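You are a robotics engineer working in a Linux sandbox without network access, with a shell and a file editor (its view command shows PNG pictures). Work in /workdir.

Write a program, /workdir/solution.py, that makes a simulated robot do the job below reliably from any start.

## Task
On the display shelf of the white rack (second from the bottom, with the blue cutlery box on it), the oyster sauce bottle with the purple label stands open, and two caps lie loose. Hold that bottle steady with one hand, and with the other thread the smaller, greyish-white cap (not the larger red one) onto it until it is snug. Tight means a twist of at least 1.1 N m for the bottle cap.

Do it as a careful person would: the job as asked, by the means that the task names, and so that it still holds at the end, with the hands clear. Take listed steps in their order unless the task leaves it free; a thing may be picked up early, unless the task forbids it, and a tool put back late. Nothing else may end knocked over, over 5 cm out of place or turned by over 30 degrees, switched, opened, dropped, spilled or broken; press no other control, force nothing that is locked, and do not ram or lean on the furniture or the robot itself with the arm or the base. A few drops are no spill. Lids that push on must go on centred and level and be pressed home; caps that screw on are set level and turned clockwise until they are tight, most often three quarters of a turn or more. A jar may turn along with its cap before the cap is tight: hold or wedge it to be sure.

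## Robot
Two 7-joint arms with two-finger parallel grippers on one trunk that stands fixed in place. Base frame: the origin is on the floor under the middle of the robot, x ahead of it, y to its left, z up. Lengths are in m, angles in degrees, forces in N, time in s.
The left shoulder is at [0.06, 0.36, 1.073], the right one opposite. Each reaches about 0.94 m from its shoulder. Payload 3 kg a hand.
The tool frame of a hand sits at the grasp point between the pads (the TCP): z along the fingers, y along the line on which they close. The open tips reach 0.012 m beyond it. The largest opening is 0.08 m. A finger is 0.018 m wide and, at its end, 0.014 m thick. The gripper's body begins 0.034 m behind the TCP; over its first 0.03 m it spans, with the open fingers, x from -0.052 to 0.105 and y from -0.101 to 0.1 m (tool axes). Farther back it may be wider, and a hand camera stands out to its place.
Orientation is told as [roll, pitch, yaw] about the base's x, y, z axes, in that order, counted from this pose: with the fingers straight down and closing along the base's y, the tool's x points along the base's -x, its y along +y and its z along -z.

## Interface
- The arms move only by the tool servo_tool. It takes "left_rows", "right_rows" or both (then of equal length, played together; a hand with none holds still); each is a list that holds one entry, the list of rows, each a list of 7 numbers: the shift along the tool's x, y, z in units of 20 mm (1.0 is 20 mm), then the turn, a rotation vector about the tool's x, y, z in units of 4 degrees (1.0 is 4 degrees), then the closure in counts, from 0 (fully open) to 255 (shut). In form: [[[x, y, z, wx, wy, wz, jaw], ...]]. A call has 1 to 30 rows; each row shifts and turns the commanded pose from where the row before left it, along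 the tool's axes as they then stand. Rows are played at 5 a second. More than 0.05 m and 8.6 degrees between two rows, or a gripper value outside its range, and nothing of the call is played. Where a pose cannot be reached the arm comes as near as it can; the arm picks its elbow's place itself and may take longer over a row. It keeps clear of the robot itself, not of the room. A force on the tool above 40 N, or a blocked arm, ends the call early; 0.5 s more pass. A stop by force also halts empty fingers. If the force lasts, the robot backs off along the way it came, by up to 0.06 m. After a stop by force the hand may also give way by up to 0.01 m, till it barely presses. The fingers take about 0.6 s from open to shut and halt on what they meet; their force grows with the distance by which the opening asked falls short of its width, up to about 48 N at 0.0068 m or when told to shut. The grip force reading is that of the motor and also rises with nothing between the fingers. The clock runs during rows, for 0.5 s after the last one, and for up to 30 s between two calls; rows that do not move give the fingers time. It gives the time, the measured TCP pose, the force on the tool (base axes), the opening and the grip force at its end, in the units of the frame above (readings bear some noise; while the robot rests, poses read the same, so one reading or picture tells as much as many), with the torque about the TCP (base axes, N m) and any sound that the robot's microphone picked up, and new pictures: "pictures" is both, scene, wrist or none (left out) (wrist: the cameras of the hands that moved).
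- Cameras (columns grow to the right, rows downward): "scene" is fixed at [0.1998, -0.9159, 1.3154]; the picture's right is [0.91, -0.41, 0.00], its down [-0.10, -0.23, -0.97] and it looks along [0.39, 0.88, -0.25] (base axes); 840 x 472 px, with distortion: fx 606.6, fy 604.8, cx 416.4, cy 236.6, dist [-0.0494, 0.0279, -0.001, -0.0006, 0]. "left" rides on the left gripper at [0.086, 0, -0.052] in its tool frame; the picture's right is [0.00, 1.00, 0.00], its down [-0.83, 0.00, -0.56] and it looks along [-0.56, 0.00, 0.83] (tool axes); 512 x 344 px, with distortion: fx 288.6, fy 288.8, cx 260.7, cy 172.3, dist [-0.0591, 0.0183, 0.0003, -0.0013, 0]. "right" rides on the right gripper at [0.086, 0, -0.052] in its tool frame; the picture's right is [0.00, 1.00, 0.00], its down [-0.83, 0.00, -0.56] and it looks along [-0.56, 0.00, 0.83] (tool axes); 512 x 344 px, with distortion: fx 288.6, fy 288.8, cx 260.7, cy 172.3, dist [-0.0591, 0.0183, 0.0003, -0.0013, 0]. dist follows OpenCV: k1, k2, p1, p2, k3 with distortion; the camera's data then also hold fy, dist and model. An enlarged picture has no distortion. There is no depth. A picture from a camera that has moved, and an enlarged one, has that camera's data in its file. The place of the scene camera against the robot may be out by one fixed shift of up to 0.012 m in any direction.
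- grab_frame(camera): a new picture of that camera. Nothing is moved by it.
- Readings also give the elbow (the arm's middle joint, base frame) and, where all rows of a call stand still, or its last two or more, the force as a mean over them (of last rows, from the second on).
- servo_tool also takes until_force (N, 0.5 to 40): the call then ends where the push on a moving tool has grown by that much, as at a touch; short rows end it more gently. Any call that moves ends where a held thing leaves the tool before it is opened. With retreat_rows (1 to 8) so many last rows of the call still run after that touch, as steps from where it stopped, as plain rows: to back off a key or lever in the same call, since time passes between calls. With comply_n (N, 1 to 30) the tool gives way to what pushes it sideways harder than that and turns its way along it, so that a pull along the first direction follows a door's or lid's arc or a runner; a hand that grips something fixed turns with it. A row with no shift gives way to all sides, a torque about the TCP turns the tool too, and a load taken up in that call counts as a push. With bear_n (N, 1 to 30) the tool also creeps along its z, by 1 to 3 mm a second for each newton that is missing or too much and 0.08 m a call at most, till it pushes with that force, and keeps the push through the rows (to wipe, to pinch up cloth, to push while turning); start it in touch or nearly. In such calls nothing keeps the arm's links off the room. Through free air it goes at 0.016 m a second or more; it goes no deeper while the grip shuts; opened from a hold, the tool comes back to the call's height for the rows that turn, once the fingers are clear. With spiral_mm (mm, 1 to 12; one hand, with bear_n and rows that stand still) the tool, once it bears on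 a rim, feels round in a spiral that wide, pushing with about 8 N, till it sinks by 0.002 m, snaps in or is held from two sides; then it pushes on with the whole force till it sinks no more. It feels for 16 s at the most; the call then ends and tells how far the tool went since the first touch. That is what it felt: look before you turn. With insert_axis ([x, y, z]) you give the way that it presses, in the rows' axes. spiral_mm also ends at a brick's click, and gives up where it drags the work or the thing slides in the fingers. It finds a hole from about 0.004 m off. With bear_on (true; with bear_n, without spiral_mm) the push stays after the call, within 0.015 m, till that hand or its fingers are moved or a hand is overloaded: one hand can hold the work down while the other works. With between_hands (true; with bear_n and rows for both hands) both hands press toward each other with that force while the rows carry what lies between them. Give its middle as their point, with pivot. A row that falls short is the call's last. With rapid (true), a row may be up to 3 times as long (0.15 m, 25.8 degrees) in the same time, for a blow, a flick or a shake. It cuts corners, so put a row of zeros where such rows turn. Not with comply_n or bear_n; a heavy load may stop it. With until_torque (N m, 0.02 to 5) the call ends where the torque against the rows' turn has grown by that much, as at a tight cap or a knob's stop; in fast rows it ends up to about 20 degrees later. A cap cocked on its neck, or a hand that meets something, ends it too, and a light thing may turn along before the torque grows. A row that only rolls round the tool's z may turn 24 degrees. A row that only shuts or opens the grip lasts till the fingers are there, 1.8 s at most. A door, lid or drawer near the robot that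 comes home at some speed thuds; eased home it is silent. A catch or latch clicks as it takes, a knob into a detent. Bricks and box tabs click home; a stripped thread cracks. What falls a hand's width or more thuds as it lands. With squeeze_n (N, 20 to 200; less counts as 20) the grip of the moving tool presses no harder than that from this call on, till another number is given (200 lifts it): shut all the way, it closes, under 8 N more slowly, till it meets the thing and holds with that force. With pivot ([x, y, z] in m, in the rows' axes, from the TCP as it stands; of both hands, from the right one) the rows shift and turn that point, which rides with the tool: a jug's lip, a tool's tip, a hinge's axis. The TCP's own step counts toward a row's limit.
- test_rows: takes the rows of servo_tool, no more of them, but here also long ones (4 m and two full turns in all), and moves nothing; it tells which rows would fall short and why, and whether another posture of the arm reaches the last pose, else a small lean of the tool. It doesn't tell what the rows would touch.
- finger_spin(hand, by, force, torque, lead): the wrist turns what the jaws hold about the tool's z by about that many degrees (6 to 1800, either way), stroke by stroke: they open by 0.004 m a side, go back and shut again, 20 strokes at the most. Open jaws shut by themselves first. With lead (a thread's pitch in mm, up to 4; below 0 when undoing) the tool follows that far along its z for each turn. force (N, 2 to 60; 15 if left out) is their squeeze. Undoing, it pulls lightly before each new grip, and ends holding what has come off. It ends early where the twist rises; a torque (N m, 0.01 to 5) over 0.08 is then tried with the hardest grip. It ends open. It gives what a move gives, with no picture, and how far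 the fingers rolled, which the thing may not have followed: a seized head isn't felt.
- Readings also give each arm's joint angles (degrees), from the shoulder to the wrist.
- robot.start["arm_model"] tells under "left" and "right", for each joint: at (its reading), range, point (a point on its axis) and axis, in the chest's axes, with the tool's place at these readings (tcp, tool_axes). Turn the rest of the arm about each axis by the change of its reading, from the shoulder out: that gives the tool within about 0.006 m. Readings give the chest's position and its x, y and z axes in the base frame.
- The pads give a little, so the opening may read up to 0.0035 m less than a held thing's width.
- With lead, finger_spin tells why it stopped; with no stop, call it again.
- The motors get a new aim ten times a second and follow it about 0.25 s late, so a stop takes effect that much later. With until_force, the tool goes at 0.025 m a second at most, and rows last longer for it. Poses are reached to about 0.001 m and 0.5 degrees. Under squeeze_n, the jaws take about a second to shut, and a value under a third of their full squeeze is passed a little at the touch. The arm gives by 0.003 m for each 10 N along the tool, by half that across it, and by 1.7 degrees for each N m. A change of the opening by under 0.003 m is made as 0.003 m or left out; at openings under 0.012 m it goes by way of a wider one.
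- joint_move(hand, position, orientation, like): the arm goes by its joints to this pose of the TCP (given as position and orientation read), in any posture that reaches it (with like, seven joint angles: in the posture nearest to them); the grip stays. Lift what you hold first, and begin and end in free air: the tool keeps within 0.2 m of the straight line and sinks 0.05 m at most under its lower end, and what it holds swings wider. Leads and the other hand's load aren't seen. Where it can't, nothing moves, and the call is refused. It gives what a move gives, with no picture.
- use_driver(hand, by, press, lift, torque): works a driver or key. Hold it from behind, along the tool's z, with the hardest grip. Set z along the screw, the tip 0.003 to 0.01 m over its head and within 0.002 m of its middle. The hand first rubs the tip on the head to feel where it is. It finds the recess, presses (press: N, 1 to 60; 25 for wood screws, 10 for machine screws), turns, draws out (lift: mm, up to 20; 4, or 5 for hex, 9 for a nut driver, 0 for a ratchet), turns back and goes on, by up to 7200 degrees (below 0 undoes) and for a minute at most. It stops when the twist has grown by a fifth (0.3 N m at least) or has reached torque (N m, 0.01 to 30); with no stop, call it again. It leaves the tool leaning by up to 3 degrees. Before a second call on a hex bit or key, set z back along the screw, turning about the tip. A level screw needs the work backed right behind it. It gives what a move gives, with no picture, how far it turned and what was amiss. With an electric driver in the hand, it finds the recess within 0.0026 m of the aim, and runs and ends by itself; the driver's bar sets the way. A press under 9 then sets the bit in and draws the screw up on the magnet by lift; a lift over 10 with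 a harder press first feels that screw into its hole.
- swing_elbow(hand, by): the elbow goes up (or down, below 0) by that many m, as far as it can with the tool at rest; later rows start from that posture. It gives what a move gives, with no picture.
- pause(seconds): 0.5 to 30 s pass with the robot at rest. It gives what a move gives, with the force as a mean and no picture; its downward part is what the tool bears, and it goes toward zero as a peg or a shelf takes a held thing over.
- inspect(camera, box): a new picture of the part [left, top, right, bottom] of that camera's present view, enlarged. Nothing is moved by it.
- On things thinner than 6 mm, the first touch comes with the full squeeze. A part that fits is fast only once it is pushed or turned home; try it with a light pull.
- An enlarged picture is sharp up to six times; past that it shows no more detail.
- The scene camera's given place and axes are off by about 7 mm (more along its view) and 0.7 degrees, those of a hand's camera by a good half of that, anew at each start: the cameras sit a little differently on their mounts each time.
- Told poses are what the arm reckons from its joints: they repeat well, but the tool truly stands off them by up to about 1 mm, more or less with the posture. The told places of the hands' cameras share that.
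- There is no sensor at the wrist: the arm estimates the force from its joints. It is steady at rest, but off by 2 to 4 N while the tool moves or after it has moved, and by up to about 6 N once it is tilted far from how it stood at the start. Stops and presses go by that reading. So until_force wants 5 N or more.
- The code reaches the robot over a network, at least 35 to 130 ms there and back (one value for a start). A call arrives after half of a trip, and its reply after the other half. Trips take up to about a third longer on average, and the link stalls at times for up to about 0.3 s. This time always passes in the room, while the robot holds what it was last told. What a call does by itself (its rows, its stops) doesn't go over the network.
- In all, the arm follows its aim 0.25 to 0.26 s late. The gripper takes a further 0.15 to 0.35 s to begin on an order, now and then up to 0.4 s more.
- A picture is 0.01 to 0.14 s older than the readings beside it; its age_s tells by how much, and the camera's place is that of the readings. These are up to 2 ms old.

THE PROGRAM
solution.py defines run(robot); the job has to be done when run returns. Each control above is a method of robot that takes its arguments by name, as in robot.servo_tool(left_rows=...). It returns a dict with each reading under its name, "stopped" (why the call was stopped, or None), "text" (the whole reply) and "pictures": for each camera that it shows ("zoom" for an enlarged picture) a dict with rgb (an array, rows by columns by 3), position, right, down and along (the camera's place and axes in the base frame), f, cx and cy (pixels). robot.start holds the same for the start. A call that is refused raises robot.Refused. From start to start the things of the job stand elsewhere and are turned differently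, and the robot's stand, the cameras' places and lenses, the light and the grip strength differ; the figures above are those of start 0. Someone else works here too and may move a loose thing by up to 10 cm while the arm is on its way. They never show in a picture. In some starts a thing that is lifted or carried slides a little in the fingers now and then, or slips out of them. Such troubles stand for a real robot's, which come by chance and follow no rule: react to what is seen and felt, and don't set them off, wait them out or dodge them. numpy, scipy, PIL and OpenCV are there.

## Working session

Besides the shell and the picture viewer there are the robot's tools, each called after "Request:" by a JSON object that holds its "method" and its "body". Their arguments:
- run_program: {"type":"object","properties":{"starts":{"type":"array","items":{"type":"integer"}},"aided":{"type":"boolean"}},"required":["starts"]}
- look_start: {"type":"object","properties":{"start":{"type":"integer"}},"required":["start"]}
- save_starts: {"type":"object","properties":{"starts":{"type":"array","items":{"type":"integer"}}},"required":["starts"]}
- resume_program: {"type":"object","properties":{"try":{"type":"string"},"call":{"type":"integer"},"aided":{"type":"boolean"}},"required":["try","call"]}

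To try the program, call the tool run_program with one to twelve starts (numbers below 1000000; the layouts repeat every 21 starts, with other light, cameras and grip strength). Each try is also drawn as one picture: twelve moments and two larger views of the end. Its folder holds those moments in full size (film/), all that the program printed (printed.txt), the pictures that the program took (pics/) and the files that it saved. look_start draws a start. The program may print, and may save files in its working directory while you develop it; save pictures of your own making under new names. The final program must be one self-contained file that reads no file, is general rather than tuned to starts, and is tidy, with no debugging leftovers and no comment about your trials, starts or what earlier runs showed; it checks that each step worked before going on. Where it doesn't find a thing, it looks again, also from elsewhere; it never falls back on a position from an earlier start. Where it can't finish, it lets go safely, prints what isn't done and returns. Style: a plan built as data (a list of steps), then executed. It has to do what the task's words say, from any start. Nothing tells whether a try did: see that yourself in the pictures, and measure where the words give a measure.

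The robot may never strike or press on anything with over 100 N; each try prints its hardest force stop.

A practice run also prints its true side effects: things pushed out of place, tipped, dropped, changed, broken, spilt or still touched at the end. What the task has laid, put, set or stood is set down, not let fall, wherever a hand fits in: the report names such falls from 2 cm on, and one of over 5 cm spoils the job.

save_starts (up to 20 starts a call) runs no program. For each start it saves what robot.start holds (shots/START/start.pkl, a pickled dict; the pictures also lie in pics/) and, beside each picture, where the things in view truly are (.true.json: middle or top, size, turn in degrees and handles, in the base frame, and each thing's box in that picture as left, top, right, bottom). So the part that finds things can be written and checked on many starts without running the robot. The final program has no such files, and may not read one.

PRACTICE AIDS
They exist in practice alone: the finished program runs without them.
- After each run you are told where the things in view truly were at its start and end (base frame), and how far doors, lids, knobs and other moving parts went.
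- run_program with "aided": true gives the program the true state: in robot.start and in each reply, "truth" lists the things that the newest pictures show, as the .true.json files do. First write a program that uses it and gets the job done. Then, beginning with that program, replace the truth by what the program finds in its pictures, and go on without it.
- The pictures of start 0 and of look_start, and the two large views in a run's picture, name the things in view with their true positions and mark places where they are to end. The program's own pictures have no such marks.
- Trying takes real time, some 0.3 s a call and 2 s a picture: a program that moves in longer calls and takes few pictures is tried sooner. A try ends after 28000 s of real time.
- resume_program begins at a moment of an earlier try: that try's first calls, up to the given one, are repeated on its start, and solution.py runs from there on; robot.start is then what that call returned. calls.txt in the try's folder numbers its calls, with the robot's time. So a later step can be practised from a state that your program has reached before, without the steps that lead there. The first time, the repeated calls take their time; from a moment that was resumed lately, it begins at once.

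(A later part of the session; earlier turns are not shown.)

```bash
cd /workdir && cat src/e_job.py
```

```text
# ---------------------------------------------------------------- the steps of the job
HIGH, LOW = (1.2, 72), (0.93, 45)      # height and dip of a hand that looks into the bay
STATIONS = [(hand, side * across, level) for hand, side in (("left", 1), ("right", -1))
            for across, level in ((0.08, HIGH), (0.25, HIGH), (0.42, HIGH), (0.44, LOW), (0.12, LOW), (0.33, LOW))]
GAPS = {"neck": (0.027, 0.036), "body": (0.046, 0.057), "cap": (0.033, 0.042)}
SLID = 0.00065                         # the pads give this much more once the neck has slid half off them
NEAR_SHELF, WELL_ON_SHELF = -0.09, 0.045   # how far into the rack the bottle is
WRIST_SWEEP = (-185.0, 95.0)           # the part of the last joint's range that is used for turning
# Heights of the TCP over the mouth: at which the cap is moved about, and at least when it lands on the rim.
CLEAR_OF_RIM, ON_RIM = 0.025, 0.011
ENTERED = 0.006                        # a cap that sinks this far past the rim is over the neck
# Offsets at which the cap is tried on the mouth. The fingers centre it along y, so they reach farther along x.
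HOPS = sorted(([x + 0.00065 * (y != 0), y] for x, y in zip(*grid(0.0013 * np.arange(-4, 5), [0, 0.0011, -0.0011]))),
              key=lambda hop: np.hypot(hop[0], 1.5 * hop[1]))
HOP_ROUNDS = [[HOPS[0], [0.0045, 0], [-0.0045, 0]]] + [HOPS[:1] + HOPS[k:k + 4] for k in range(1, len(HOPS), 4)]
TIGHT, WELL_TIGHT, AMPLY_TIGHT = 1.1, 1.2, 1.4   # N m
CAPPED_GRIP = 0.004                    # the capped bottle is taken this much higher than the open one


def angle_between(a, b):
    return np.degrees(np.arctan2(np.linalg.norm(np.cross(a, b)), a @ b))


def swing_onto(a, b):
    """The shortest rotation that turns the direction a into b."""
    return from_rotvec(np.cross(a, b) / np.sinc(angle_between(a, b) / 180))


class Job:
    """What is known about the room and the work so far, and the steps that do the work."""

    def __init__(self, robot):
        self.hands = Hands(robot)
        self.arms = {hand: Arm(hand, robot.start) for hand in OTHER}
        pictures = robot.start["pictures"]
        self.shifts = {hand: mount_shift(pictures[hand], self.hands.pose(hand)) for hand in OTHER}
        self.views = [View(pictures[hand], self.shifts[hand]) for hand in OTHER]
        self.scene = View(pictures["scene"], fingers=False)
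        self.rack = self.planner = self.team = self.worker = self.holder = None
        self.foot = self.cap = None            # where the bottle and the cap were found on the shelf
        self.home = None                       # where the bottle stood when it was first taken
        self.bottle_is = self.cap_is = "on the shelf"
        self.in_holder = None                  # the bottle's mouth and axis in the holder's tool frame
        self.firm_gap = None                   # the worker's opening when it took the bottle
        self.cap_way = None
        self.way_back = []                     # poses by which the worker came to where it is
        self.surveys = 0

    # ------------------------------------------------------------ moving and looking
    def look(self, hand):
        return View(self.hands.call("grab_frame", camera=hand)["pictures"][hand], self.shifts[hand])

    def holds(self, hand, part):
        return GAPS[part][0] < self.hands.gap(hand) < GAPS[part][1]

    def holds_top(self):
        return self.holds(self.worker, "neck") or self.holds(self.worker, "cap")

    def capped(self):
        return self.cap_is == "on the bottle"

    def mouth(self):
        """The held bottle's mouth and axis."""
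        place, axes = self.hands.pose(self.holder)
        return place + axes @ self.in_holder[0], axes @ self.in_holder[1]

    def note_mouth(self, mouth, up):
        place, axes = self.hands.pose(self.holder)
        self.in_holder = (mouth - place) @ axes, up @ axes

    def body(self, hand):
        return self.planner.body(hand, self.hands.posture(hand))

    def obstacles(self, hand):
        """The other arm, and the bottle if that arm holds it."""
        if self.bottle_is == "in the holder":
            return joined(self.body(OTHER[hand]), bottle_balls(self.mouth()[0] - BOTTLE_HEIGHT * UP))
        return self.body(OTHER[hand])

    def path(self, hand, q, avoid=None):
        return self.planner.route(hand, self.hands.posture(hand), q, avoid or self.obstacles(hand))

    def travel(self, hand, goals):
        """Goes by the joints to the first of these postures that has a route; gives its number.

        Wherever the arm strays from the route, that is planned anew.
        """
        for number, goal in enumerate(goals):
            for _ in range(5):
                path = self.path(hand, goal)
                if path is None:
                    break
                if self.hands.jump(self.arms[hand], path):
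                    return number
        raise Trouble(f"the {hand} arm has no clear way")

    def steer(self, hand, poses):
        """Swings the elbow to where the arm goes best along these poses; gives that way's score."""
        poses = [self.hands.pose(hand)] + poses
        rise, score = self.planner.elbow_swing(hand, self.hands.posture(hand), poses, self.body(OTHER[hand]))
        if rise:
            self.hands.call("swing_elbow", hand=hand, by=float(rise))
        return score

    def glide(self, hand, poses, step=0.02, slack=0.006):
        """Moves the tool through poses in straight legs and makes sure that it got to the last."""
        for legs in (poses, poses[-1:]):
            stopped = self.hands.move(hand, legs, step)
            if stopped:
                raise Trouble(stopped)
            if np.linalg.norm(self.hands.pose(hand)[0] - poses[-1][0]) < slack:
                return
        raise Trouble(f"the {hand} hand fell short of its aim")

    def check_way(self, poses):
        if self.steer(self.worker, poses) < -0.1:
            raise Trouble(f"the way of the {self.worker} arm is not clear")

    def advance(self, poses, step=0.02):
        """Moves the worker through these poses, keeping note of the way back."""
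        for number, pose in enumerate(poses, 1):
            self.check_way(poses[number - 1:])
            self.way_back.insert(0, self.hands.pose(self.worker))
            self.glide(self.worker, [pose], step, 0.006 if number == len(poses) else 0.015)

    def withdraw(self):
        """Takes the worker back the way it came."""
        while self.way_back:
            self.steer(self.worker, self.way_back)
            self.glide(self.worker, self.way_back[:1], slack=0.015)
            del self.way_back[0]

    def stand_off(self, hand):
        """Draws an open hand straight back from the bottle."""
        clear = backed(self.hands.pose(hand), STAND_OFF)
        self.steer(hand, [clear])
        self.glide(hand, [clear], slack=0.03)

    def take_stock(self):
        """After a setback, notes what is no longer between the fingers; tells whether the work can go on."""
        self.hands.settle()
        if self.worker and not self.holds_top():
            self.hands.open(self.worker)
            if self.cap_is == "in the worker":
                self.cap_is = "on the shelf"
            if self.bottle_is == "in the worker":
                q, pose = self.hands.posture(self.worker), self.hands.pose(self.worker)
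                self.bottle_is = "on the shelf" if self.rack.local(pose[0])[0] > 0 else "lost"
                self.way_back = self.planner.retreat(self.worker, q, pose, self.team.carry.poses[3:]).poses
        if self.bottle_is == "in the holder" and not self.holds(self.holder, "body"):
            self.bottle_is = "lost"
        return self.bottle_is != "lost"

    def tour(self, hands):
        """Pictures of the bay from stations before it; each new tour stands a little elsewhere."""
        aside = (0, 0.07, -0.07)[self.surveys % 3]
        self.surveys += 1
        views = []
        for hand, across, (height, dip) in sorted(STATIONS, key=lambda station: station[0] != self.worker):
            hand = hand if hand in hands else OTHER[hand]
            spot = self.rack.axes @ [self.rack.origin @ self.rack.axes[:, 0] - 0.1, across + aside, height]
            path = self.planner.station(hand, self.hands.posture(hand), spot, dip, self.obstacles(hand))
            if path:
                self.hands.jump(self.arms[hand], path)
                if np.linalg.norm(self.hands.pose(hand)[0] - self.arms[hand].tool(path[-1])[0]) < 0.02:
                    views.append(self.look(hand))
                    views[-1].hide(*self.obstacles(hand))
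        if len(views) < 2:
            raise Trouble("there is no room to look at the shelf")
        return views

    def wrist_room(self, way):
        """How far the worker's wrist can still roll: clockwise for way 1, back for way -1."""
        mirror = self.arms[self.worker].mirror
        return mirror * (WRIST_SWEEP[int(way * mirror > 0)] - self.hands.posture(self.worker)[6])

    def roll_into_line(self):
        """How far the worker has to roll clockwise to close along the holder's fingers."""
        return (bearing(self.hands.pose(self.worker)[1][:, 1]) - bearing(self.hands.pose(self.holder)[1][:, 2])) % 180

    # ------------------------------------------------------------ finding
    def find_rack(self):
        yaw = find_yaw(self.views)
        front = find_front(self.views + [self.scene], yaw)
        if front is None:
            for hand in OTHER:
                place, axes = self.hands.pose(hand)
                self.glide(hand, [(place - 0.04 * X, axes @ turn(2, -25 * self.arms[hand].mirror))])
                self.views.append(self.look(hand))
            raise Trouble("the rack's front was not seen")
        self.rack = Rack(yaw, front, 5.0)
        self.planner = Planner(self.arms, self.rack)

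    def back_off(self):
        """Draws each hand straight away from the rack till it has room to move freely."""
        for hand in OTHER:
            q, (place, axes) = self.hands.posture(hand), self.hands.pose(hand)
            way = [(place - by * self.rack.axes[:, 0], axes) for by in np.arange(0, 0.13, 0.02)]
            trail, _ = self.arms[hand].follow(q, way)
            best = np.minimum(self.planner.score(hand, trail[1:], self.obstacles(hand)), 1.3).argmax()
            if best:
                self.glide(hand, [way[best]])

    def survey(self):
        self.stand_back()
        views = self.tour(OTHER)
        yaw = find_yaw(views + self.views)
        front = find_front(views, yaw)
        left = None if front is None else find_left_post(views + [self.scene], yaw, front)
        if left is None:
            raise Trouble("the rack's posts were not seen")
        rack = Rack(yaw, front, left)
        self.foot, self.cap = find_bottle(views, rack), find_cap(views, rack)
        if self.foot is None or self.cap is None:
            raise Trouble(f"the {'bottle' if self.foot is None else 'grey cap'} was not seen on the shelf")
        rack.fill(find_clutter(views, rack, self.foot), self.cap)
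        self.rack, self.planner = rack, Planner(self.arms, rack)

    # ------------------------------------------------------------ the bottle
    def take_places(self):
        team = None
        for enough in np.arange(0.56, 0.3, -0.02):
            team = self.planner.teamwork(self.foot, self.cap, team)
            if team and team.score > enough:
                break
        if team is None:
            raise Trouble("no way was found to bring the bottle out")
        self.team, self.worker, self.holder = team, team.worker, team.holder
        goals = {self.holder: team.hold.trail[-1], self.worker: team.carry.entry.trail[-1]}
        holder_first = (self.path(self.holder, goals[self.holder])
                        and self.path(self.worker, goals[self.worker], self.planner.body(self.holder, goals[self.holder])))
        for hand in goals if holder_first else reversed(goals):
            self.travel(hand, [goals[hand]])

    def reach_bottle(self):
        """Goes up to the bottle's neck in short stages, looking each time whether it still stands there."""
        poses, foot = self.team.carry.poses, None
        way_in = self.team.carry.entry.poses[::-1] + [backed(poses[0], 0.05)]
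        self.steer(self.worker, way_in + poses)
        for stage in sweep(way_in, 0.06, 20):
            self.advance([stage])
            distance = np.linalg.norm(stage[0] - poses[0][0])
            view = self.look(self.worker) if distance < 0.3 else None
            seen = view and find_bottle([view], self.rack)
            if seen is None:
                continue
            if np.linalg.norm(seen - self.foot) < 0.018 + 0.06 * distance:
                foot = seen if distance < 0.15 else foot
            elif view.shows(seen + np.outer(CONE_HEIGHTS, UP)):
                raise Trouble("the bottle is no longer where it was")
        if foot is None:
            raise Trouble("the bottle was not seen from near by")
        self.shift_carry(foot)
        self.advance([backed(poses[0], 0.04), poses[0]], 0.01)

    def shift_carry(self, foot):
        """Shifts the bottle's way to begin at this foot, for as many of its legs as the arm's reach allows."""
        poses, q = self.team.carry.poses, self.hands.posture(self.worker)
        for count in range(len(poses) - 1, 1, -1):
            shifted = [(place + foot - self.foot, axes) for place, axes in poses[:count]] + poses[count:]
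            if self.planner.run(self.worker, q, [self.hands.pose(self.worker)] + shifted)[1] > LEAST:
                break
        poses[:], self.foot = shifted, foot

    def grip_top(self):
        """Shuts the worker's fingers on the bottle's neck, or on the cap once that is on it."""
        self.hands.shut(self.worker)
        if not self.holds(self.worker, "cap" if self.capped() else "neck"):
            self.hands.release(self.worker)
            raise Trouble("the fingers did not get the top of the bottle")
        self.bottle_is, self.way_back, self.firm_gap = "in the worker", [], self.hands.gap(self.worker)

    def lift_bottle(self, grip):
        self.grip_top()
        self.glide(self.worker, [raised(grip, LIFT)], 0.005)

    def set_bottle_down(self):
        pose = self.hands.pose(self.worker)
        self.hands.move(self.worker, [raised(pose, SHELF_Z + NECK_GRIP - 0.012 - pose[0][2])], 0.002, until_force=8)
        self.hands.release(self.worker)

    def retake_bottle(self):
        """Stands the bottle down, looks where it is and takes it anew."""
        self.set_bottle_down()
        place, axes = self.hands.pose(self.worker)
        self.glide(self.worker, [backed((place, axes), 0.06)], 0.01, slack=0.03)
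        foot = find_bottle([self.look(self.worker)], self.rack, self.capped(), FAINT)
        if foot is None or np.linalg.norm((foot - place)[:2]) > 0.06:
            raise Trouble("the bottle slipped from the fingers")
        grip = self.top_grip((foot + NECK_GRIP * UP - PAD_AHEAD * axes[:, 2], axes))
< truncated lines 293-317 >
...top_grip(pose) for pose in self.team.carry.poses[1:]]
        stages = poses[:1] + sweep(poses, 0.05, 15)
        places = np.array([place for place, _ in stages])
        depths = self.rack.local(places)[:, 0]
        at = np.linalg.norm(places - self.hands.pose(self.worker)[0], axis=-1).argmin()
        for _ in range(len(stages) + 24):
            ahead = range(at + 1, len(stages)) if outward else range(at - 1, -1, -1)
            if not ahead:
                return
            if not self.slid():
                count = next(n for n, k in enumerate(ahead, 1) if depths[k] > NEAR_SHELF or k == ahead[-1])
                self.carry_on([stages[k] for k in ahead], count)
                at = ahead[count - 1]
                continue
            safe = max((k for k in range(at + 1) if depths[k] > WELL_ON_SHELF), default=0)
            if safe < at and self.holds_top():
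                self.glide(self.worker, [raised(pose, LIFT) for pose in stages[safe:at + 1][::-1]], 0.01, slack=0.015)
                at = safe
            self.retake_bottle()
        raise Trouble("the bottle keeps sliding in the fingers")

    def bring_bottle(self):
        self.lift_bottle(self.team.carry.poses[0])
        self.home = self.foot if self.home is None else self.home
        self.carry(outward=True)
        if not self.holds_top():
            raise Trouble("the bottle slipped from the fingers")

    def hand_over(self):
        grip, wait = self.team.hold.poses
        self.steer(self.holder, [grip])
        stopped = self.hands.move(self.holder, [grip], 0.01)
        if not stopped:
            self.hands.shut(self.holder)
        if not self.holds(self.holder, "body"):
            self.hands.release(self.holder)
            self.glide(self.holder, [wait], slack=0.03)
            raise Trouble(stopped or "the holding hand did not get the bottle")
        self.note_mouth(self.team.bench + BOTTLE_HEIGHT * UP, UP)
        self.hands.release(self.worker)
        self.bottle_is, self.way_back = "in the holder", [backed(self.hands.pose(self.worker), STAND_OFF)]

    def hover(self, height):
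        """Brings the upright worker over the held bottle."""
        mouth = self.team.bench + BOTTLE_HEIGHT * UP
        place, axes = self.hands.pose(self.worker)
        if axes[2, 2] > -0.98 or np.linalg.norm(place - mouth) > 0.13:
            self.withdraw()
            screws = self.planner.screwing(self.worker, self.team.bench, self.body(self.holder))
            self.travel(self.worker, [screw.q for screw in screws])
        place, axes = self.hands.pose(self.worker)
        axes = swing_onto(axes[:, 2], -UP) @ axes
        self.glide(self.worker, [(place * [1, 1, 0] + (mouth + height) * UP, axes), (mouth + height * UP, axes)], 0.01)
        self.way_back = []

    def true_up(self):
        """Measures the held bottle from four sides and has the holder stand it upright at the bench."""
        if self.bottle_is != "in the holder":
            return
        aim, height = self.team.bench + BOTTLE_HEIGHT * UP, HOVER
        for _ in range(4):
            self.hover(height)
            views = []
            for share in (None, 1 / 3, 1 / 2, 1):
                self.hands.roll(self.worker, self.wrist_room(1) if share is None else share * self.wrist_room(-1), rests=2)
                views.append(self.look(self.worker))
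            place, axes = self.hands.pose(self.holder)
            seen = find_held_bottle(views, place + PAD_AHEAD * axes[:, 2], self.mouth()[0], self.capped())
            if seen is None:
                height += 0.015
                continue
            self.note_mouth(*seen)
            mouth, up = seen
            if angle_between(up, UP) < 3 and np.linalg.norm(mouth - aim) < 0.005:
                return
            swing = swing_onto(up, UP)
            self.glide(self.holder, [(aim - swing @ (mouth - place), swing @ axes)], 0.005)
        raise Trouble("the bottle was not seen upright in the holding hand")

    # ------------------------------------------------------------ the cap
    def lay_cap(self):
        """Lays the cap back where it was taken, if the worker holds it."""
        self.withdraw()
        if self.cap_is == "in the worker":
            self.travel(self.worker, [self.cap_way.trail[-1]])
            self.advance(self.cap_way.poses[-2:0:-1])
            self.set_cap_down(self.cap_way.poses[0])

    def lower_to(self, pose, touch):
        """Eases the worker down to this pose, or till it touches with that force."""
        self.advance([raised(pose, 0.012)], 0.01)
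        self.hands.move(self.worker, [pose], 0.002, until_force=touch)

    def set_cap_down(self, grip):
        self.lower_to(raised(grip, -0.001), 6)
        self.hands.release(self.worker)
        self.cap_is, self.cap = "on the shelf", grip[0] * [1, 1, 0] + SHELF_Z * UP
        self.withdraw()

    def seek_cap(self):
        """Looks for the cap anew, unless its place is known."""
        self.lay_cap()
        if self.cap is None:
            self.cap = find_cap(self.tour([self.worker]), self.rack)
        if self.cap is None:
            raise Trouble("the grey cap was not seen on the shelf")

    def reach_cap(self):
        """Goes over the cap and looks at it; gives the pose in which to grip it."""
        cap, self.cap = self.cap, None
        ways = self.planner.any_cap_ways(self.worker, cap, self.obstacles(self.worker))
        self.cap_way = way = ways[self.travel(self.worker, [way.trail[-1] for way in ways])]
        self.steer(self.worker, way.poses[-2::-1])
        self.advance(way.poses[-2:0:-1])
        seen = find_cap([self.look(self.worker)], self.rack, cap)
        if seen is None or np.linalg.norm(seen - cap) > 0.02:
            self.cap = seen
            raise Trouble("the cap is no longer where it was")
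        return cap_pose(seen, way.poses[0][1])

    def pinch_cap(self):
        self.hands.shut(self.worker, 20)
        if not self.holds(self.worker, "cap"):
            self.hands.release(self.worker)
            raise Trouble("the fingers did not get the cap")

    def take_cap(self, may_shift=True):
        """Takes the cap after two grips at right angles, which bring it onto the tool's axis.

        Where there is no room for that, the cap is first shifted to a place nearer the shelf's edge.
        """
        grip = self.reach_cap()
        quarter, nearer = self.cap_way.quarter, None
        if may_shift and not quarter:
            nearer = self.planner.cap_move(self.worker, self.hands.posture(self.worker), grip, self.obstacles(self.worker))
        if nearer is None and grip[1][2, 2] > -0.999:
            raise Trouble("the cap cannot be taken level")
        self.advance([raised(grip, 0.03)], 0.01)
        self.lower_to(grip, 10)
        if quarter:
            self.hands.roll(self.worker, quarter)
            self.pinch_cap()
            self.hands.release(self.worker, 0.06)
            self.hands.roll(self.worker, -quarter)
        self.pinch_cap()
        self.cap_way.poses[0], self.cap_is = grip, "in the worker"
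        if nearer is None:
            self.withdraw()
            return
        there = cap_pose(nearer, grip[1])
        self.glide(self.worker, [raised(grip, 0.02)], 0.01)
        self.way_back = [raised(there, 0.035)] + self.cap_way.poses[2:]
        self.glide(self.worker, [raised(there, 0.02)], 0.01)
        self.set_cap_down(there)
        self.take_cap(may_shift=False)

    def over_mouth(self, height, offset=(0, 0)):
        """The worker's pose on the bottle's axis, this high over the mouth."""
        mouth, up = self.mouth()
        axes = self.hands.pose(self.worker)[1]
        axes = swing_onto(axes[:, 2], -up) @ axes
        return mouth + height * up + axes[:, :2] @ offset, axes

    def touch_down(self, offset):
        """Lowers the cap till it bears on something; gives the TCP's height over the mouth."""
        self.glide(self.worker, [self.over_mouth(CLEAR_OF_RIM, offset)], 0.01)
        self.hands.move(self.worker, [self.over_mouth(-0.004, offset)], 0.002, until_force=6)
        if not self.holds(self.worker, "cap"):
            raise Trouble("the cap slipped from the fingers")
        mouth, up = self.mouth()
        return (self.hands.pose(self.worker)[0] - mouth) @ up

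    def set_cap(self):
        """Tries the cap round the middle of the mouth till it sinks well below where it lands on the rim.

        A miss may tilt the bottle in the holder's fingers, so it is measured anew after every few.
        """
        landings = [ON_RIM] * 2
        for offsets in HOP_ROUNDS:
            if not self.holds(self.worker, "cap"):
                raise Trouble("the cap slipped from the fingers")
            self.true_up()
            self.hands.roll(self.worker, self.roll_into_line())
            self.way_back = [self.over_mouth(HOVER)]
            for offset in offsets:
                landings.append(self.touch_down(offset))
                if landings[-1] < sorted(landings)[-2] - ENTERED:
                    self.cap_is, self.way_back = "on the bottle", []
                    return
                self.glide(self.worker, [self.over_mouth(CLEAR_OF_RIM, offset)], 0.005)
        raise Trouble("the cap does not go over the neck")

    def twist(self):
        """The twist between the hands about the bottle's axis, as the arms read it."""
        return (self.hands.torque(self.worker) - self.hands.torque(self.holder)) @ self.mouth()[1] / 2

    def regrip(self, roll, squeeze):
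        """Takes the cap on the bottle anew; gives the twist that is read while the fingers are open."""
        self.hands.release(self.worker, 0.05)
        self.hands.roll(self.worker, roll)
        self.glide(self.worker, [self.over_mouth(0)], 0.005)
        self.hands.roll(self.worker, 2, rests=2)
        idle = self.twist()
        self.hands.shut(self.worker, squeeze)
        if not self.holds(self.worker, "cap"):
            raise Trouble("the fingers did not get the cap on the bottle")
        return idle

    def run_down(self):
        """Turns the cap clockwise under a light push till it meets its seat."""
        for _ in range(6):
            if self.hands.roll(self.worker, self.wrist_room(1), 10, bear_n=5, until_torque=0.35):
                return
            self.regrip(self.wrist_room(-1), 20)
        raise Trouble("the cap turns without end")

    def tighten(self):
        """Turns the cap in short strokes of the hardest grip, closing along the holder's fingers."""
        peaks = np.zeros(1)
        while len(peaks) < 15 and peaks.max() < AMPLY_TIGHT and (peaks > WELL_TIGHT).sum() < 2 and (peaks > 0.6).sum() < 6:
            rolls = self.roll_into_line() - 27 + np.arange(-360, 361, 180)
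            fitting = rolls[(rolls > self.wrist_room(-1) - 5) & (rolls < self.wrist_room(1) - 50)]
            idle = self.regrip(min(fitting, key=abs), 200)
            twists = [0.0]
            while len(twists) < 14 and twists[-1] < AMPLY_TIGHT and self.holds(self.worker, "cap"):
                self.hands.roll(self.worker, 4, rests=2)
                twists.append(self.twist() - idle)
            peaks = np.append(peaks, max(twists))
        if peaks.max() < TIGHT:
            raise Trouble(f"the twist reached only {peaks.max():.2f} N m")
        print(f"The cap took a twist of {peaks.max():.2f} N m.")

    # ------------------------------------------------------------ putting things back
    def free_worker(self):
        """Lets go of the cap: on the bottle, or else back on the shelf."""
        if self.capped() and self.bottle_is == "in the holder":
            self.hands.release(self.worker)
        self.lay_cap()

    def take_back(self):
        if self.bottle_is != "in the holder":
            return
        grip = self.top_grip(self.team.carry.poses[-1])
        self.travel(self.worker, [self.team.carry.away[-1]])
        self.advance([backed(grip, 0.05), grip], 0.01)
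        self.grip_top()
        self.hands.release(self.holder)
        self.stand_off(self.holder)

    def stand_back(self):
        """Stands the bottle where it was taken, if the worker holds it, and draws that hand out of the rack."""
        if self.bottle_is == "in the worker":
            self.carry(outward=False)
            self.set_bottle_down()
            self.bottle_is, self.way_back = "on the shelf", self.team.carry.entry.poses[1:]
            self.stand_off(self.worker)
            self.views = [self.look(self.worker)]
        self.withdraw()

    def check_bottle(self):
        if self.home is None:
            return
        seen = find_bottle(self.views, self.rack, self.capped(), FAINT)
        if seen is None:
            seen = find_bottle(self.tour(OTHER), self.rack, self.capped())
        if seen is None or np.linalg.norm(seen - self.home) > 0.04:
            raise Trouble("the bottle was not seen standing there")


# Each step: what it does, how, and the step at which to go on if it fails.
WORK = [("find the rack", Job.find_rack, "find the rack"),
        ("draw the hands back from the rack", Job.back_off, None),
        ("find the bottle and the cap", Job.survey, "find the bottle and the cap"),
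        ("bring the arms into place", Job.take_places, "find the bottle and the cap"),
        ("reach for the bottle", Job.reach_bottle, "find the bottle and the cap"),
        ("bring the bottle out", Job.bring_bottle, "find the bottle and the cap"),
        ("hold the bottle steady", Job.hand_over, "find the bottle and the cap"),
        ("find the cap", Job.seek_cap, "find the cap"),
        ("pick up the cap", Job.take_cap, "find the cap"),
        ("set the cap on the bottle", Job.set_cap, "find the cap"),
        ("run the cap down its thread", Job.run_down, None),
        ("tighten the cap", Job.tighten, None)]
TIDYING = [("let go of the cap", Job.free_worker, "let go of the cap"),
           ("hold the bottle upright", Job.true_up, "take the bottle back"),
           ("take the bottle back", Job.take_back, "let go of the cap"),
           ("stand the bottle back", Job.stand_back, "stand the bottle back"),
           ("make sure that the bottle is in its place", Job.check_bottle, None)]
MOST_SETBACKS = 7


def execute(job, steps):
    """Does the steps in their order; gives the names of those that are not done."""
    names = [name for name, _, _ in steps]
    index = setbacks = 0
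    while index < len(steps):
        name, action, again = steps[index]
        try:
            action(job)
            index += 1
        except Trouble as trouble:
            print(f"Could not {name}: {trouble}")
            setbacks += 1
            if not job.take_stock() or again is None or setbacks > MOST_SETBACKS:
                break
            index = names.index(again)
    return names[index:]


def run(robot):
    job = Job(robot)
    undone = execute(job, WORK) + execute(job, TIDYING)
    print("Not done: " + "; ".join(undone) if undone else "The cap is tight and the bottle stands in its place.")
```

```bash
cd /workdir && sed -n 280,325p src/e_job.py; cat dev/mk.sh; cat dev/trace.py | head -80
```

```text
        pose = self.hands.pose(self.worker)
        self.hands.move(self.worker, [raised(pose, SHELF_Z + NECK_GRIP - 0.012 - pose[0][2])], 0.002, until_force=8)
        self.hands.release(self.worker)

    def retake_bottle(self):
        """Stands the bottle down, looks where it is and takes it anew."""
        self.set_bottle_down()
        place, axes = self.hands.pose(self.worker)
        self.glide(self.worker, [backed((place, axes), 0.06)], 0.01, slack=0.03)
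        foot = find_bottle([self.look(self.worker)], self.rack, self.capped(), FAINT)
        if foot is None or np.linalg.norm((foot - place)[:2]) > 0.06:
            raise Trouble("the bottle slipped from the fingers")
        grip = self.top_grip((foot + NECK_GRIP * UP - PAD_AHEAD * axes[:, 2], axes))
        self.glide(self.worker, [backed(grip, 0.04), grip], 0.01)
        self.lift_bottle(grip)

    def top_grip(self, pose):
        return raised(pose, CAPPED_GRIP * self.capped())

    def slid(self):
        return self.firm_gap - self.hands.gap(self.worker) > SLID

    def carry_on(self, poses, count):
        """Takes the bottle through the first few poses of this way, or as far as it stays in the fingers."""
        self.check_way(poses)
        try:
            self.glide(self.worker, poses[:count], 0.01 if count == 1 else 0.02, 0.006 if count == len(poses) else 0.015)
        except Trouble:
            self.hands.settle()
            if not self.slid():
                raise

    def carry(self, outward):
        """Carries the bottle to the bench or back, in short stages while it is near the shelf.

        Whenever it has slid in the fingers, it is stood down well within the shelf's edge and taken anew.
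        """
        poses = [self.top_grip(pose) for pose in self.team.carry.poses[1:]]
        stages = poses[:1] + sweep(poses, 0.05, 15)
        places = np.array([place for place, _ in stages])
        depths = self.rack.local(places)[:, 0]
        at = np.linalg.norm(places - self.hands.pose(self.worker)[0], axis=-1).argmin()
        for _ in range(len(stages) + 24):
            ahead = range(at + 1, len(stages)) if outward else range(at - 1, -1, -1)
            if not ahead:
                return
#!/bin/bash
# usage: mk.sh [dev files...]
cd /workdir; cat src/[a-e]_*.py > solution.py; for f in "$@"; do cat dev/$f >> solution.py; done; python3 -c "import ast;ast.parse(open('/workdir/solution.py').read())"


# ======== dev only
import pickle, time, sys, faulthandler, resource
faulthandler.dump_traceback_later(1800,exit=True,file=open('watchdog.txt','w'))
np.set_printoptions(suppress=True,linewidth=200,precision=4)
_CALLS=open('calls.pkl','wb'); _LOG=open('log.txt','w'); _J=[None]; _last=[None]
def _log(*a): print(*a,file=_LOG,flush=True)
def _truth(H,name):
    t=[t for t in H.now.get('truth',[]) if t['name']==name and t['centre'][2]<1.15]
    return t[0] if t else None
def _tr(H):
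    b,c=_truth(H,'oyster sauce bottle'),_truth(H,'bottle cap')
    return 'b %s c %s'%(b and (b['centre'],b['yaw'],b['tilt']),c and (c['centre'],c['yaw'],c['tilt']))
_call=Hands.call; _n=[0]
def call(self,control,**a):
    before={h:(self.posture(h),self.pose(h)) for h in OTHER}
    r=_call(self,control,**a); _n[0]+=1; J=_J[0]
    pickle.dump((_n[0],control,a,before,{h:(self.posture(h),self.pose(h)) for h in OTHER},r['stopped']),_CALLS); _CALLS.flush()
    h=a.get('hand') or a.get('camera') or ('left' if 'left_rows' in a else 'right')
    opts={k:v for k,v in a.items() if k not in('left_rows','right_rows','hand','camera','position','orientation','like')}
    extra=''
    if h in OTHER:
        if J and J.planner: extra=' sc %.2f'%J.planner.score(h,self.posture(h),J.planner.body(OTHER[h],self.posture(OTHER[h])))
        if 'like' in a:
            dev=np.abs(self.posture(h)-a['like']).max(); extra+=' qdev %.0f'%dev
            if dev>10: extra+=' like %s got %s'%(np.round(a['like']),self.posture(h).round())
        _log('%3d t%.0f %s %s%s'%(_n[0],self.now['clock'],control[:5],h[0],opts or ''),self.pose(h)[0],'gap %.4f/%.4f g%.0f'%(self.gap(h),self.gap(OTHER[h]),self.now[h+'_grip_force']),'F',np.array(self.now[h+'_contact_force']),'Tz %.2f/%.2f'%(self.torque(h)[2],self.torque(OTHER[h])[2]),'q7 %.0f'%self.posture(h)[6]+extra,_tr(self),(r['stopped'] or '')[:70],*[l[:120] for l in r['text'].split('\n') if 'reach' in l or 'sound' in l or 'heard' in l])
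    return r
Hands.call=call
def _keep(name,x): pickle.dump(x,open(name+'.pkl','wb'))
def _wrap(name,action):
    def f(job):
        _J[0]=job; _log('==',name); t=time.process_time()
        try: action(job)
        except Trouble as e: _log('!! TROUBLE',e); raise
        finally:
            if action is Job.survey and job.foot is not None: _log('   rack',job.rack.yaw,job.rack.origin@job.rack.axes,'foot',job.foot,'cap',job.cap)
            if action is Job.take_places and job.team: T=job.team; _keep('team%d'%job.surveys,T); _log('   team',T.worker,'%.2f'%T.score,T.bench,'carry %.2f dip %d legs %d entry %.2f hold %.2f'%(T.carry.score,T.carry.dip,len(T.carry.poses),T.carry.entry.score,T.hold.score))
            if action is Job.reach_bottle: _log('   foot',job.foot)
            _log('   cpu %.1f rss %d MB'%(time.process_time()-t,resource.getrusage(resource.RUSAGE_SELF).ru_maxrss/1024))
    return f
WORK=[(n,_wrap(n,a),g) for n,a,g in WORK]; TIDYING=[(n,_wrap(n,a),g) for n,a,g in TIDYING]
def _spy(name,show):
    fn=globals()[name]
    def f(*a,**k):
        r=fn(*a,**k); _log('   '+name,None if r is None else show(r)); return r
    globals()[name]=f
_spy('find_bottle',lambda r:r); _spy('find_cap',lambda r:r); _spy('find_held_bottle',lambda r:(r[0],np.degrees(r[1][:2]).round(1)))
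_fc=find_clutter
def find_clutter(views,rack,foot):
    r=_fc(views,rack,foot); J=_J[0]
    pickle.dump(dict(taken=np.packbits(r),yaw=rack.yaw,origin=rack.origin,foot=foot,cap=J.cap,shifts=J.shifts,truth=J.hands.now.get('truth'),q={h:J.hands.posture(h) for h in OTHER}),open('survey%d.pkl'%J.surveys,'wb')); return r
_tw=Job.twist
def twist(self):
    r=_tw(self); _log('   twist %.2f'%r); return r
Job.twist=twist
_st=Job.steer
def steer(self,hand,poses):
    r=_st(self,hand,poses)
    if r<0.5: _log('   steer %s %.2f (%d poses)'%(hand,r,len(poses)))
    return r
Job.steer=steer
_td=Job.touch_down
def touch_down(self,offset):
    r=_td(self,offset); _log('   landing %.1f at'%(r*1000),np.array(offset)*1000); return r
Job.touch_down=touch_down
```

```bash
cd /workdir && cat src/c_see.py
```

```text
# ---------------------------------------------------------------- seeing
PAD_CORNER = np.array([0.0115, 0.048, -0.007])   # where an open finger's dark pad meets its white body
PAD_LENGTH = 0.014
TAG_HEIGHTS = (0.77, 1.217)    # heights at which the beams carry green price tags
POST_WIDTH = 0.04
CONE_HEIGHTS, CONE_RADII = (0.089, 0.155), (0.0273, 0.0165)   # the bottle's purple collar
MOUTH_RADIUS = 0.0157
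CAP_TOP = 0.184                # height of the capped bottle
TALLEST = 0.27                 # nothing on the shelf is taken to be taller
CAP_TINT = 0.056               # how much more lilac the cap is than the shelf
FAINT = 0.15                   # the match that will do for a bottle whose place is about known


def blurred(image, sigma):
    return cv2.GaussianBlur(image, (0, 0), sigma)


def mean_seen(values, axis=-1, least=0.5):
    """The mean of the values that are not NaN; NaN where fewer than that share is left."""
    seen = np.isfinite(values)
    count = seen.sum(axis)
    total = np.where(seen, values, 0).sum(axis)
    return np.where(count >= max(1, least * values.shape[axis]), total / np.maximum(count, 1), np.nan)


def climb(score, guess, reach, rounds, count=9):
    """Searches ever finer grids round guess for the best score; gives that place and its score."""
    best, reach = np.array(guess, float), np.array(reach, float)
    for _ in range(rounds):
        tries = best + np.stack(grid(*[np.linspace(-r, r, count) for r in reach]), -1)
        scores = np.nan_to_num(score(tries), nan=-1e9)
        best, reach, count = tries[scores.argmax()], reach * 2.6 / (count - 1), 7
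    return best, scores.max()


class View:
    """One picture, its camera and the colour measures taken from it."""

    def __init__(self, picture, shift=(0, 0, 0), fingers=True):
        self.axes = np.stack([picture[k] for k in ("right", "down", "along")], -1)
        self.place = np.array(picture["position"]) + self.axes @ shift
        self.focus = np.array([picture["f"], picture.get("fy", picture["f"])])
        self.centre = np.array([picture["cx"], picture["cy"]])
        self.dist = np.array(picture.get("dist", np.zeros(5)), float)
        red, green, blue = np.moveaxis(blurred(picture["rgb"].astype(np.float32), 0.8), -1, 0)
        self.all_pixels = np.stack(np.indices(red.shape)[::-1], -1)
        across, down = np.moveaxis((self.all_pixels - self.centre) / self.focus, -1, 0)
        self.hidden = fingers & (down > 0.24) & (np.abs(across) > 0.3) & (np.abs(across) < 0.45 + 1.1 * down)
        light = (red + green + blue) / 3 + 12
        self.light = np.log(light)
        self.redder, self.bluer = (red - green) / light, (blue - green) / light
        self.lilac = 0.9 * self.bluer + 0.35 * self.redder
        self.purple = np.clip(np.minimum(self.redder, self.bluer) - 0.03, 0, 0.17) / 0.17
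        self.glassy = 1.4 - 1.4 * blue / (ndimage.maximum_filter(blue, 21) + 6)   # brown glass passes no blue
        self.tagged = ((green > 0.9 * red) & (green > 1.1 * blue) & (green > 45)
                       & (green - np.minimum(red, blue) > 0.33 * light))

    def pixels(self, points):
        x, y, z = np.moveaxis((points - self.place) @ self.axes, -1, 0)
        z = np.where(z > np.maximum(0.02, 0.6 * np.hypot(x, y)), z, np.nan)
        x, y = x / z, y / z
        k1, k2, p1, p2, _ = self.dist
        r2 = x * x + y * y
        bulge = 1 + k1 * r2 + k2 * r2 * r2
        return self.centre + self.focus * np.stack([x * bulge + 2 * p1 * x * y + p2 * (r2 + 2 * x * x),
                                                    y * bulge + 2 * p2 * x * y + p1 * (r2 + 2 * y * y)], -1)

    def rays(self, pixels):
        flat = (np.asarray(pixels, float) - self.centre) / self.focus
        flat = cv2.undistortPoints(flat.reshape(-1, 1, 2), np.eye(3), self.dist)[:, 0]
        return np.column_stack([flat, np.ones(len(flat))]) @ self.axes.T

    def at(self, image, pixels):
        column, row = np.moveaxis(np.nan_to_num(pixels, nan=-9), -1, 0)
        return ndimage.map_coordinates(image, [row, column], order=1, cval=np.nan)

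    def shows(self, points):
        return np.isfinite(self.sample(self.light, points)).all()

    def hide(self, centres, radii):
        """Marks what lies behind these balls as unseen."""
        offsets = centres - self.place
        touching = np.sqrt(np.maximum((offsets ** 2).sum(-1) - (radii + 0.015) ** 2, 0))
        self.hidden |= (unit(self.rays(self.all_pixels)) @ offsets.T > touching).any(-1).reshape(self.hidden.shape)

    def sample(self, image, points):
        """The image's values at these points of the room; NaN outside it and where the robot hides them."""
        return self.at(np.where(self.hidden, np.nan, image), self.pixels(points))


def mount_shift(picture, pose):
    """How far a hand's camera sits off its told place, in its own axes, judged by the open fingers."""
    view = View(picture)
    edges = ([(t * UP, Y) for t in np.linspace(0.002, PAD_LENGTH - 0.002, 12)]
             + [(-t * X, Y) for t in np.linspace(0.002, 0.012, 10)]
             + [(PAD_LENGTH * UP + t * Y, -np.sign(t) * UP) for t in (-0.003, -0.002, -0.001, 0.001, 0.0015, 0.002)])
    points, lighter = np.array([np.array([PAD_CORNER + p, way]) * [1, side, 1]
                                for p, way in edges for side in (1, -1)]).swapaxes(0, 1) @ pose[1].T

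    def contrast(tries, width):
        moved = pose[0] + points - (tries @ view.axes.T)[:, None]
        light, dark = [view.at(view.light, view.pixels(moved + w * lighter)) for w in (width, -width)]
        return np.nan_to_num(np.minimum(light - dark, 1.0), nan=0.4).mean(-1)

    shift, _ = climb(lambda tries: contrast(tries, 0.0015), [0, 0, 0], [0.01, 0.01, 0.017], 2, 21)
    shift, score = climb(lambda tries: contrast(tries, 0.0004), shift, [0.0015, 0.004, 0.004], 4, 13)
    return shift if score > 0.3 else np.zeros(3)


def find_yaw(views):
    """The way that the rack's depth runs, from the long level edges of its shelves."""
    x, y = np.meshgrid(np.arange(0.1, 1.3, 0.003), np.arange(-1.0, 1.0, 0.003), indexing="ij")
    yaws = np.arange(-75, 75, 0.25)
    votes = np.zeros(len(yaws))
    for view in views:
        slope = np.stack(np.gradient(view.sample(view.light, np.stack([x, y, SHELF_Z + 0 * x], -1))), -1)
        steep = np.nan_to_num(np.linalg.norm(slope, axis=-1)) > 0.03
        places, ways = np.column_stack([x[steep], y[steep]]), unit(slope[steep])
        lined = [(np.bincount((places @ normal / 0.003 + 600).astype(int), (ways @ normal) ** 5) ** 2).sum()
                 for normal in heading_of(yaws)[:, :2]]
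        lined = ndimage.gaussian_filter1d(np.array(lined, float), 1.5)
        votes += lined / (lined.max() + 1)
    return yaws[votes.argmax()]


def find_front(views, yaw):
    """The distance of the rack's front, from the green and yellow price tags on its beams."""
    fronts = np.arange(0.25, 1.2, 0.002)[:, None]
    votes = np.zeros(len(fronts))
    for view in views:
        patches, _ = ndimage.label(ndimage.maximum_filter(view.tagged, 7))
        cut = np.concatenate([patches[0], patches[-1], patches[:, 0], patches[:, -1]])
        pixels = np.argwhere(view.tagged & ~np.isin(patches, cut))[:, ::-1]
        if len(pixels) > 20:
            rays = view.rays(pixels[::len(pixels) // 400 + 1])
            gap, ahead = fronts - heading_of(yaw) @ view.place, rays @ heading_of(yaw)
            length = np.hypot(ahead, rays[:, 2])
            for z in TAG_HEIGHTS:
                miss = (gap * rays[:, 2] - (z - view.place[2]) * ahead) / length
                near = np.exp(-(miss / (0.008 + 0.016 * ahead / length)) ** 2)
                votes += np.where((gap > 0.05) & (ahead > 0), near, 0).mean(-1)
    return fronts[votes.argmax(), 0] if votes.max() > 0.6 else None


def find_left_post(views, yaw, front):
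    """How far to the left the bay ends, from the slots in the two front posts."""
    z, v = np.meshgrid(np.arange(0.6, 1.3, 0.0025), np.arange(-1.4, 1.4, 0.0025), indexing="ij")
    spots = np.stack([front + 0 * v, v, z], -1) @ turn(2, yaw).T
    slotted = 0
    for view in views:
        face = view.sample(view.light, spots)
        plain = np.nan_to_num(face).astype(np.float32)
        slots = np.minimum(*[cv2.morphologyEx(plain, cv2.MORPH_BLACKHAT, np.ones(size)) for size in ((17, 1), (1, 5))])
        slots = np.where(np.isfinite(face), np.minimum(slots, 0.15), np.nan)
        slots = mean_seen(slots.reshape(-1, 20, slots.shape[1]), 1, 0.9)
        seen = np.isfinite(slots)
        slots = np.where(seen, ndimage.uniform_filter1d(np.nan_to_num(slots), 12), 9)
        lower = np.take_along_axis(np.sort(slots, 0), seen.sum(0)[None] // 4, 0)[0]
        slotted = slotted + np.where(seen.sum(0) >= 3, lower - 0.01, 0)   # a plain column counts against a post
    both = slotted + np.interp(v[0] - BAY_WIDTH - POST_WIDTH, v[0], slotted)
    middle = v[0] - (BAY_WIDTH + POST_WIDTH) / 2
    both = np.where(np.abs(middle) < 0.6, both, 0)
    return v[0, both.argmax()] - POST_WIDTH / 2 if both.max() > 0.025 else None


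def flanks(heights, radii):
    """Points on a round thing's sides with their outward normals, in the axes sideways, toward the eye, up."""
    return [(side * r * X + z * UP, side * X) for z, r in zip(heights, radii) for side in (1, -1)]


def near_arc(height, radius, outward):
    return [(radius * way + height * UP, 1.3 * outward) for way in heading_of(np.linspace(45, 135, 9))]


def far_arc(height, radius):
    return [(radius * way + height * UP, way + 0.5 * abs(way[1]) * UP) for way in heading_of(np.linspace(180, 360, 16))]


COLLAR_SIDES = np.array(flanks(*[np.interp(np.linspace(0.06, 0.94, 9), (0, 1), ends)
                                 for ends in (CONE_HEIGHTS, CONE_RADII)]))
COLLAR_HEMS = np.array(near_arc(CONE_HEIGHTS[0], CONE_RADII[0], -UP) + near_arc(CONE_HEIGHTS[1], CONE_RADII[1], UP))
RIM = np.array(far_arc(BOTTLE_HEIGHT, MOUTH_RADIUS) + flanks([0.176, 0.179], [MOUTH_RADIUS] * 2))
CAP_EDGE = np.array(far_arc(CAP_TOP, CAP_RADIUS - 0.001) + flanks([0.174, 0.18], [CAP_RADIUS] * 2)
                    + near_arc(CAP_TOP - CAP_HEIGHT, CAP_RADIUS, -UP))


def outlines(view, mouths, ups, capped):
    """For bottles with these mouths and axes: each image that shows an edge, its points, normals and weight."""
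    sideways = unit(np.cross(view.place - mouths, ups))
    axes = np.stack([sideways, np.cross(ups, sideways), ups + 0 * sideways], -2)
    feet = (mouths - BOTTLE_HEIGHT * ups)[..., None, :]
    parts = [(view.purple, COLLAR_SIDES, 0.3), (view.purple, COLLAR_HEMS, 1),
             (-view.glassy, CAP_EDGE, 1) if capped else (view.glassy, RIM, 1)]
    return [(image, feet + edge[:, 0] @ axes, edge[:, 1] @ axes, weight) for image, edge, weight in parts]


def bottle_match(views, mouths, ups, capped):
    """How well bottles with these mouths and axes fit the pictures; 1 is a clear outline all round."""
    matches = []
    for view in views:
        reach = 0.002 + 0.008 * np.linalg.norm(view.place - mouths, axis=-1)[:, None, None]
        steps = [view.sample(image, points - reach * normals) - view.sample(image, points + reach * normals)
                 for image, points, normals, _ in outlines(view, mouths, ups, capped)]
        matches.append(mean_seen(np.clip(np.concatenate(steps, -1), -0.3, 1), least=0.4))
    return np.nan_to_num(mean_seen(np.array(matches), 0, 0.3))


def fit_bottle(views, mouth, up, doubts, capped):
    """The bottle's mouth and axis from the exact edges of its outline, given them within a few mm.

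    The doubts tell how far off may be: its place, its height, its tilt and the pictures' columns.
    """
    doubts = np.repeat(doubts, [2, 1, 2, 1])
    change = np.zeros(6)

    def placed(view, change):
        return outlines(view, mouth + change[:3], unit(up + [*change[3:5], 0]), capped)

    for reach in (0.006, 0.004, 0.003):
        edges = []
        for view in views:
            steps = np.linspace(-1, 1, 31) * (reach + 0.006 * np.linalg.norm(view.place - mouth))
            for image, points, normals, trust in placed(view, change):
                profile = view.sample(image, points[:, None] + steps[:, None] * normals[:, None])
                fall = np.maximum(-np.gradient(np.nan_to_num(profile), axis=-1), 0) ** 2 + 1e-12
                edge = points + (fall @ steps / fall.sum(-1))[:, None] * normals
                pixels = view.pixels(edge)
                across = unit(view.pixels(edge + 0.001 * normals) - pixels)
                weight = np.clip(profile[:, :5].mean(-1) - profile[:, -5:].mean(-1), 0, 1) * np.isfinite(profile).all(-1)
                edges.append((pixels, across * trust * weight[:, None]))

        def misses(change):
            seen = [view.pixels(points) + [change[5], 0] for view in views for _, points, _, _ in placed(view, change)]
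            off = [((now - pixels) * across).sum(-1) for now, (pixels, across) in zip(seen, edges)]
            return np.nan_to_num(np.concatenate(off + [change / doubts]))

        change = optimize.least_squares(misses, change, x_scale=doubts, loss="soft_l1", f_scale=1.5, max_nfev=12).x
    return mouth + change[:3], unit(up + [*change[3:5], 0])


def best_bottle(views, mouths, ups, capped, least):
    """Which of these mouths and axes the bottle has; None if none matches that well."""
    collar = [[view.sample(view.purple, mouths - below * ups + radius * unit((view.place - mouths) * [1, 1, 0]))
               for below, radius in ((0.042, 0.018), (0.07, 0.023))] for view in views]
    likely = np.nan_to_num(mean_seen(np.array(collar), 0, 0.3)).max(0) > least / 2
    mouths, ups = mouths[likely], ups[likely]
    matches = bottle_match(views, mouths, ups, capped) if likely.any() else np.zeros(1)
    return (mouths[matches.argmax()], ups[matches.argmax()]) if matches.max() > least else None


def find_bottle(views, rack, capped=False, least=0.3):
    """The foot of the bottle that stands on the shelf, or None."""
    u, v = grid(np.arange(0, BAY_DEPTH, 0.003), np.arange(-BAY_WIDTH, 0, 0.003))
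    mouths = rack.world(np.column_stack([u, v, SHELF_Z + BOTTLE_HEIGHT + 0 * u]))
    rough = best_bottle(views, mouths, np.tile(UP, (len(u), 1)), capped, least)
    return rough and fit_bottle(views, *rough, (0.02, 0.0002, 0.0002, 0.01), capped)[0] * [1, 1, 0] + SHELF_Z * UP


def find_held_bottle(views, grip, mouth, capped):
    """The mouth and axis of the bottle that is held at the point grip with its mouth about there, or None."""
    span = np.arange(-0.036, 0.037, 0.003)
    mouths = mouth + np.column_stack(grid(span, span, span[:-6]))
    rough = best_bottle(views, mouths, unit(mouths - grip), capped, 0.2)
    return rough and fit_bottle(views, *rough, (0.02, 0.01, 0.1, 5.0), capped)


def plain_pixels(view, rack):
    """The pixels that are neither much darker than the shelf nor strongly coloured."""
    u, v = grid(np.arange(0.01, BAY_DEPTH, 0.02), np.arange(-BAY_WIDTH, 0, 0.02))
    shelf = view.pixels(rack.world(np.column_stack([u, v, SHELF_Z + 0 * u])))
    light, redder, bluer = [blurred(image, 1.2) - np.nanmedian(np.append(view.at(image, shelf), image.mean()))
                            for image in (view.light, view.redder, view.bluer)]
    return (np.abs(redder) < 0.13) & (bluer > -0.12) & (bluer < 0.26) & (light > -0.75)


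def above_row(image):
    """By how much each pixel exceeds what is usual to its left and right."""
    return image - ndimage.median_filter(image[:, ::4], (1, 25)).repeat(4, 1)[:, :image.shape[1]]


def solid(marks, gaps, halo):
    """Marked pixels with gaps that wide filled, and with thin lines and a halo left out."""
    marks = marks.astype(np.float32)
    for step, size in ((cv2.MORPH_CLOSE, gaps), (cv2.MORPH_OPEN, 7), (cv2.MORPH_ERODE, 2 * halo + 1)):
        marks = cv2.morphologyEx(marks, step, np.ones((size, size)))
    return marks


def things_in(view, rack):
    """The pixels that surely show something other than bare shelf or wall, and those that may show a white thing."""
    light = blurred(view.light, 1.3)
    sharp = np.hypot(*np.gradient(light - blurred(view.light, 4.0)))
    things = (~plain_pixels(view, rack) | (sharp > max(0.016, 3.5 * np.median(sharp)))
              | (above_row(blurred(view.lilac, 1.6)) > 0.6 * CAP_TINT))
    return solid(things, 9, 1), solid(things | (above_row(light) > 0.09), 15, 2)


def find_clutter(views, rack, foot):
    """The cells of the bay that other things than the bottle may fill: columns over what surely stands there."""
    cells = rack.cells()
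    points = rack.world(cells)
    seen, filled, other = np.zeros((3,) + rack.GRID_SHAPE)
    for view in views:
        eye = rack.local(view.place)
        entry = eye + (cells - eye) * (eye[0] / (eye[0] - cells[..., :1]))
        through_bay = (entry[..., 1] < -0.01) & (entry[..., 1] > 0.01 - BAY_WIDTH) & (entry[..., 2] < CEILING_Z - 0.01)
        sure, likely = things_in(view, rack)
        thing = np.concatenate([view.sample(sure, points[:, :, :4]), view.sample(likely, points[:, :, 4:])], -1)
        thing[~through_bay] = np.nan
        rays = unit(points - view.place)
        for centre, radius in zip(*bottle_balls(foot)):
            thing[(np.linalg.norm(np.cross(centre - view.place, rays), axis=-1) < radius + 0.016) & (thing > 0)] = 2
        seen, filled, other = seen + (thing >= 0), filled + (thing > 0.7), other + (np.abs(thing - 1) < 0.3)
    depth, height = cells[..., 0], cells[..., 2] - SHELF_Z
    taken = (other > 0) & (seen - filled <= (seen >= 5) * (height < 0.12))
    taken &= (depth > 0.01) & (depth < BAY_DEPTH - 0.04) & (height < TALLEST)
    taken &= np.linalg.norm((points - foot)[..., :2], axis=-1) > 0.04
    standing = ndimage.binary_opening(taken[:, :, :4].any(-1), np.ones((2, 2)))
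    for level in range(taken.shape[2]):
        taken[:, :, level] = taken[:, :, level:level + 4].any(-1)
    return np.logical_and.accumulate(taken, -1) & standing[..., None]


def find_cap(views, rack, near=None):
    """The place of the grey cap on the shelf, or None. It is a disc more lilac than the shelf all round it."""
    cell = 0.003 if near is None else 0.0015
    low, high = ([-0.02, -BAY_WIDTH], [BAY_DEPTH, 0]) if near is None else rack.local(near)[:2] + [[-0.16], [0.16]]
    u, v = np.meshgrid(*map(np.arange, low, high, [cell] * 2), indexing="ij")
    local = np.stack([u, v, SHELF_Z + CAP_HEIGHT / 2 + 0 * u], -1)
    spots = rack.world(local)
    steps = np.arange(-round(0.04 / cell), round(0.04 / cell) + 1) * cell
    radius, angle = np.hypot(steps, steps[:, None]), np.arctan2(steps, steps[:, None])
    ring = (radius > CAP_RADIUS + 0.004) & (radius < CAP_RADIUS + 0.017)
    shapes = [radius < CAP_RADIUS] + [ring & (np.cos(angle - way) > 0.5) for way in np.arange(6) * np.pi / 3]
    votes = np.zeros(spots.shape[:2])
    for view in views:
        plain = ndimage.minimum_filter(plain_pixels(view, rack), 5).astype(np.float32)
        plain = np.nan_to_num(view.sample(plain, spots)) * (local[..., 0] > 0.01)
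        tint = np.nan_to_num(view.sample(view.lilac, spots))
        share, total = [np.array([cv2.filter2D(image, -1, shape / shape.sum(), borderType=cv2.BORDER_CONSTANT)
                                  for shape in shapes]) for image in (plain, plain * tint)]
        tints = np.where(share > 0.5, total / np.maximum(share, 0.5), np.nan)
        rises = np.where(share[0] > 0.75, tints[0] - tints[1:], np.nan) / CAP_TINT
        match = mean_seen(np.minimum(rises, 2.4 - rises), 0) - (np.fmax.reduce(rises) - np.fmin.reduce(rises)) / 2
        votes += np.nan_to_num(np.maximum(match, -0.2))
    votes = blurred(votes, 0.002 / cell)
    best = np.unravel_index(votes.argmax(), votes.shape)
    return spots[best] * [1, 1, 0] + SHELF_Z * UP if votes[best] > 0.3 + 0.1 * len(views) else None
```

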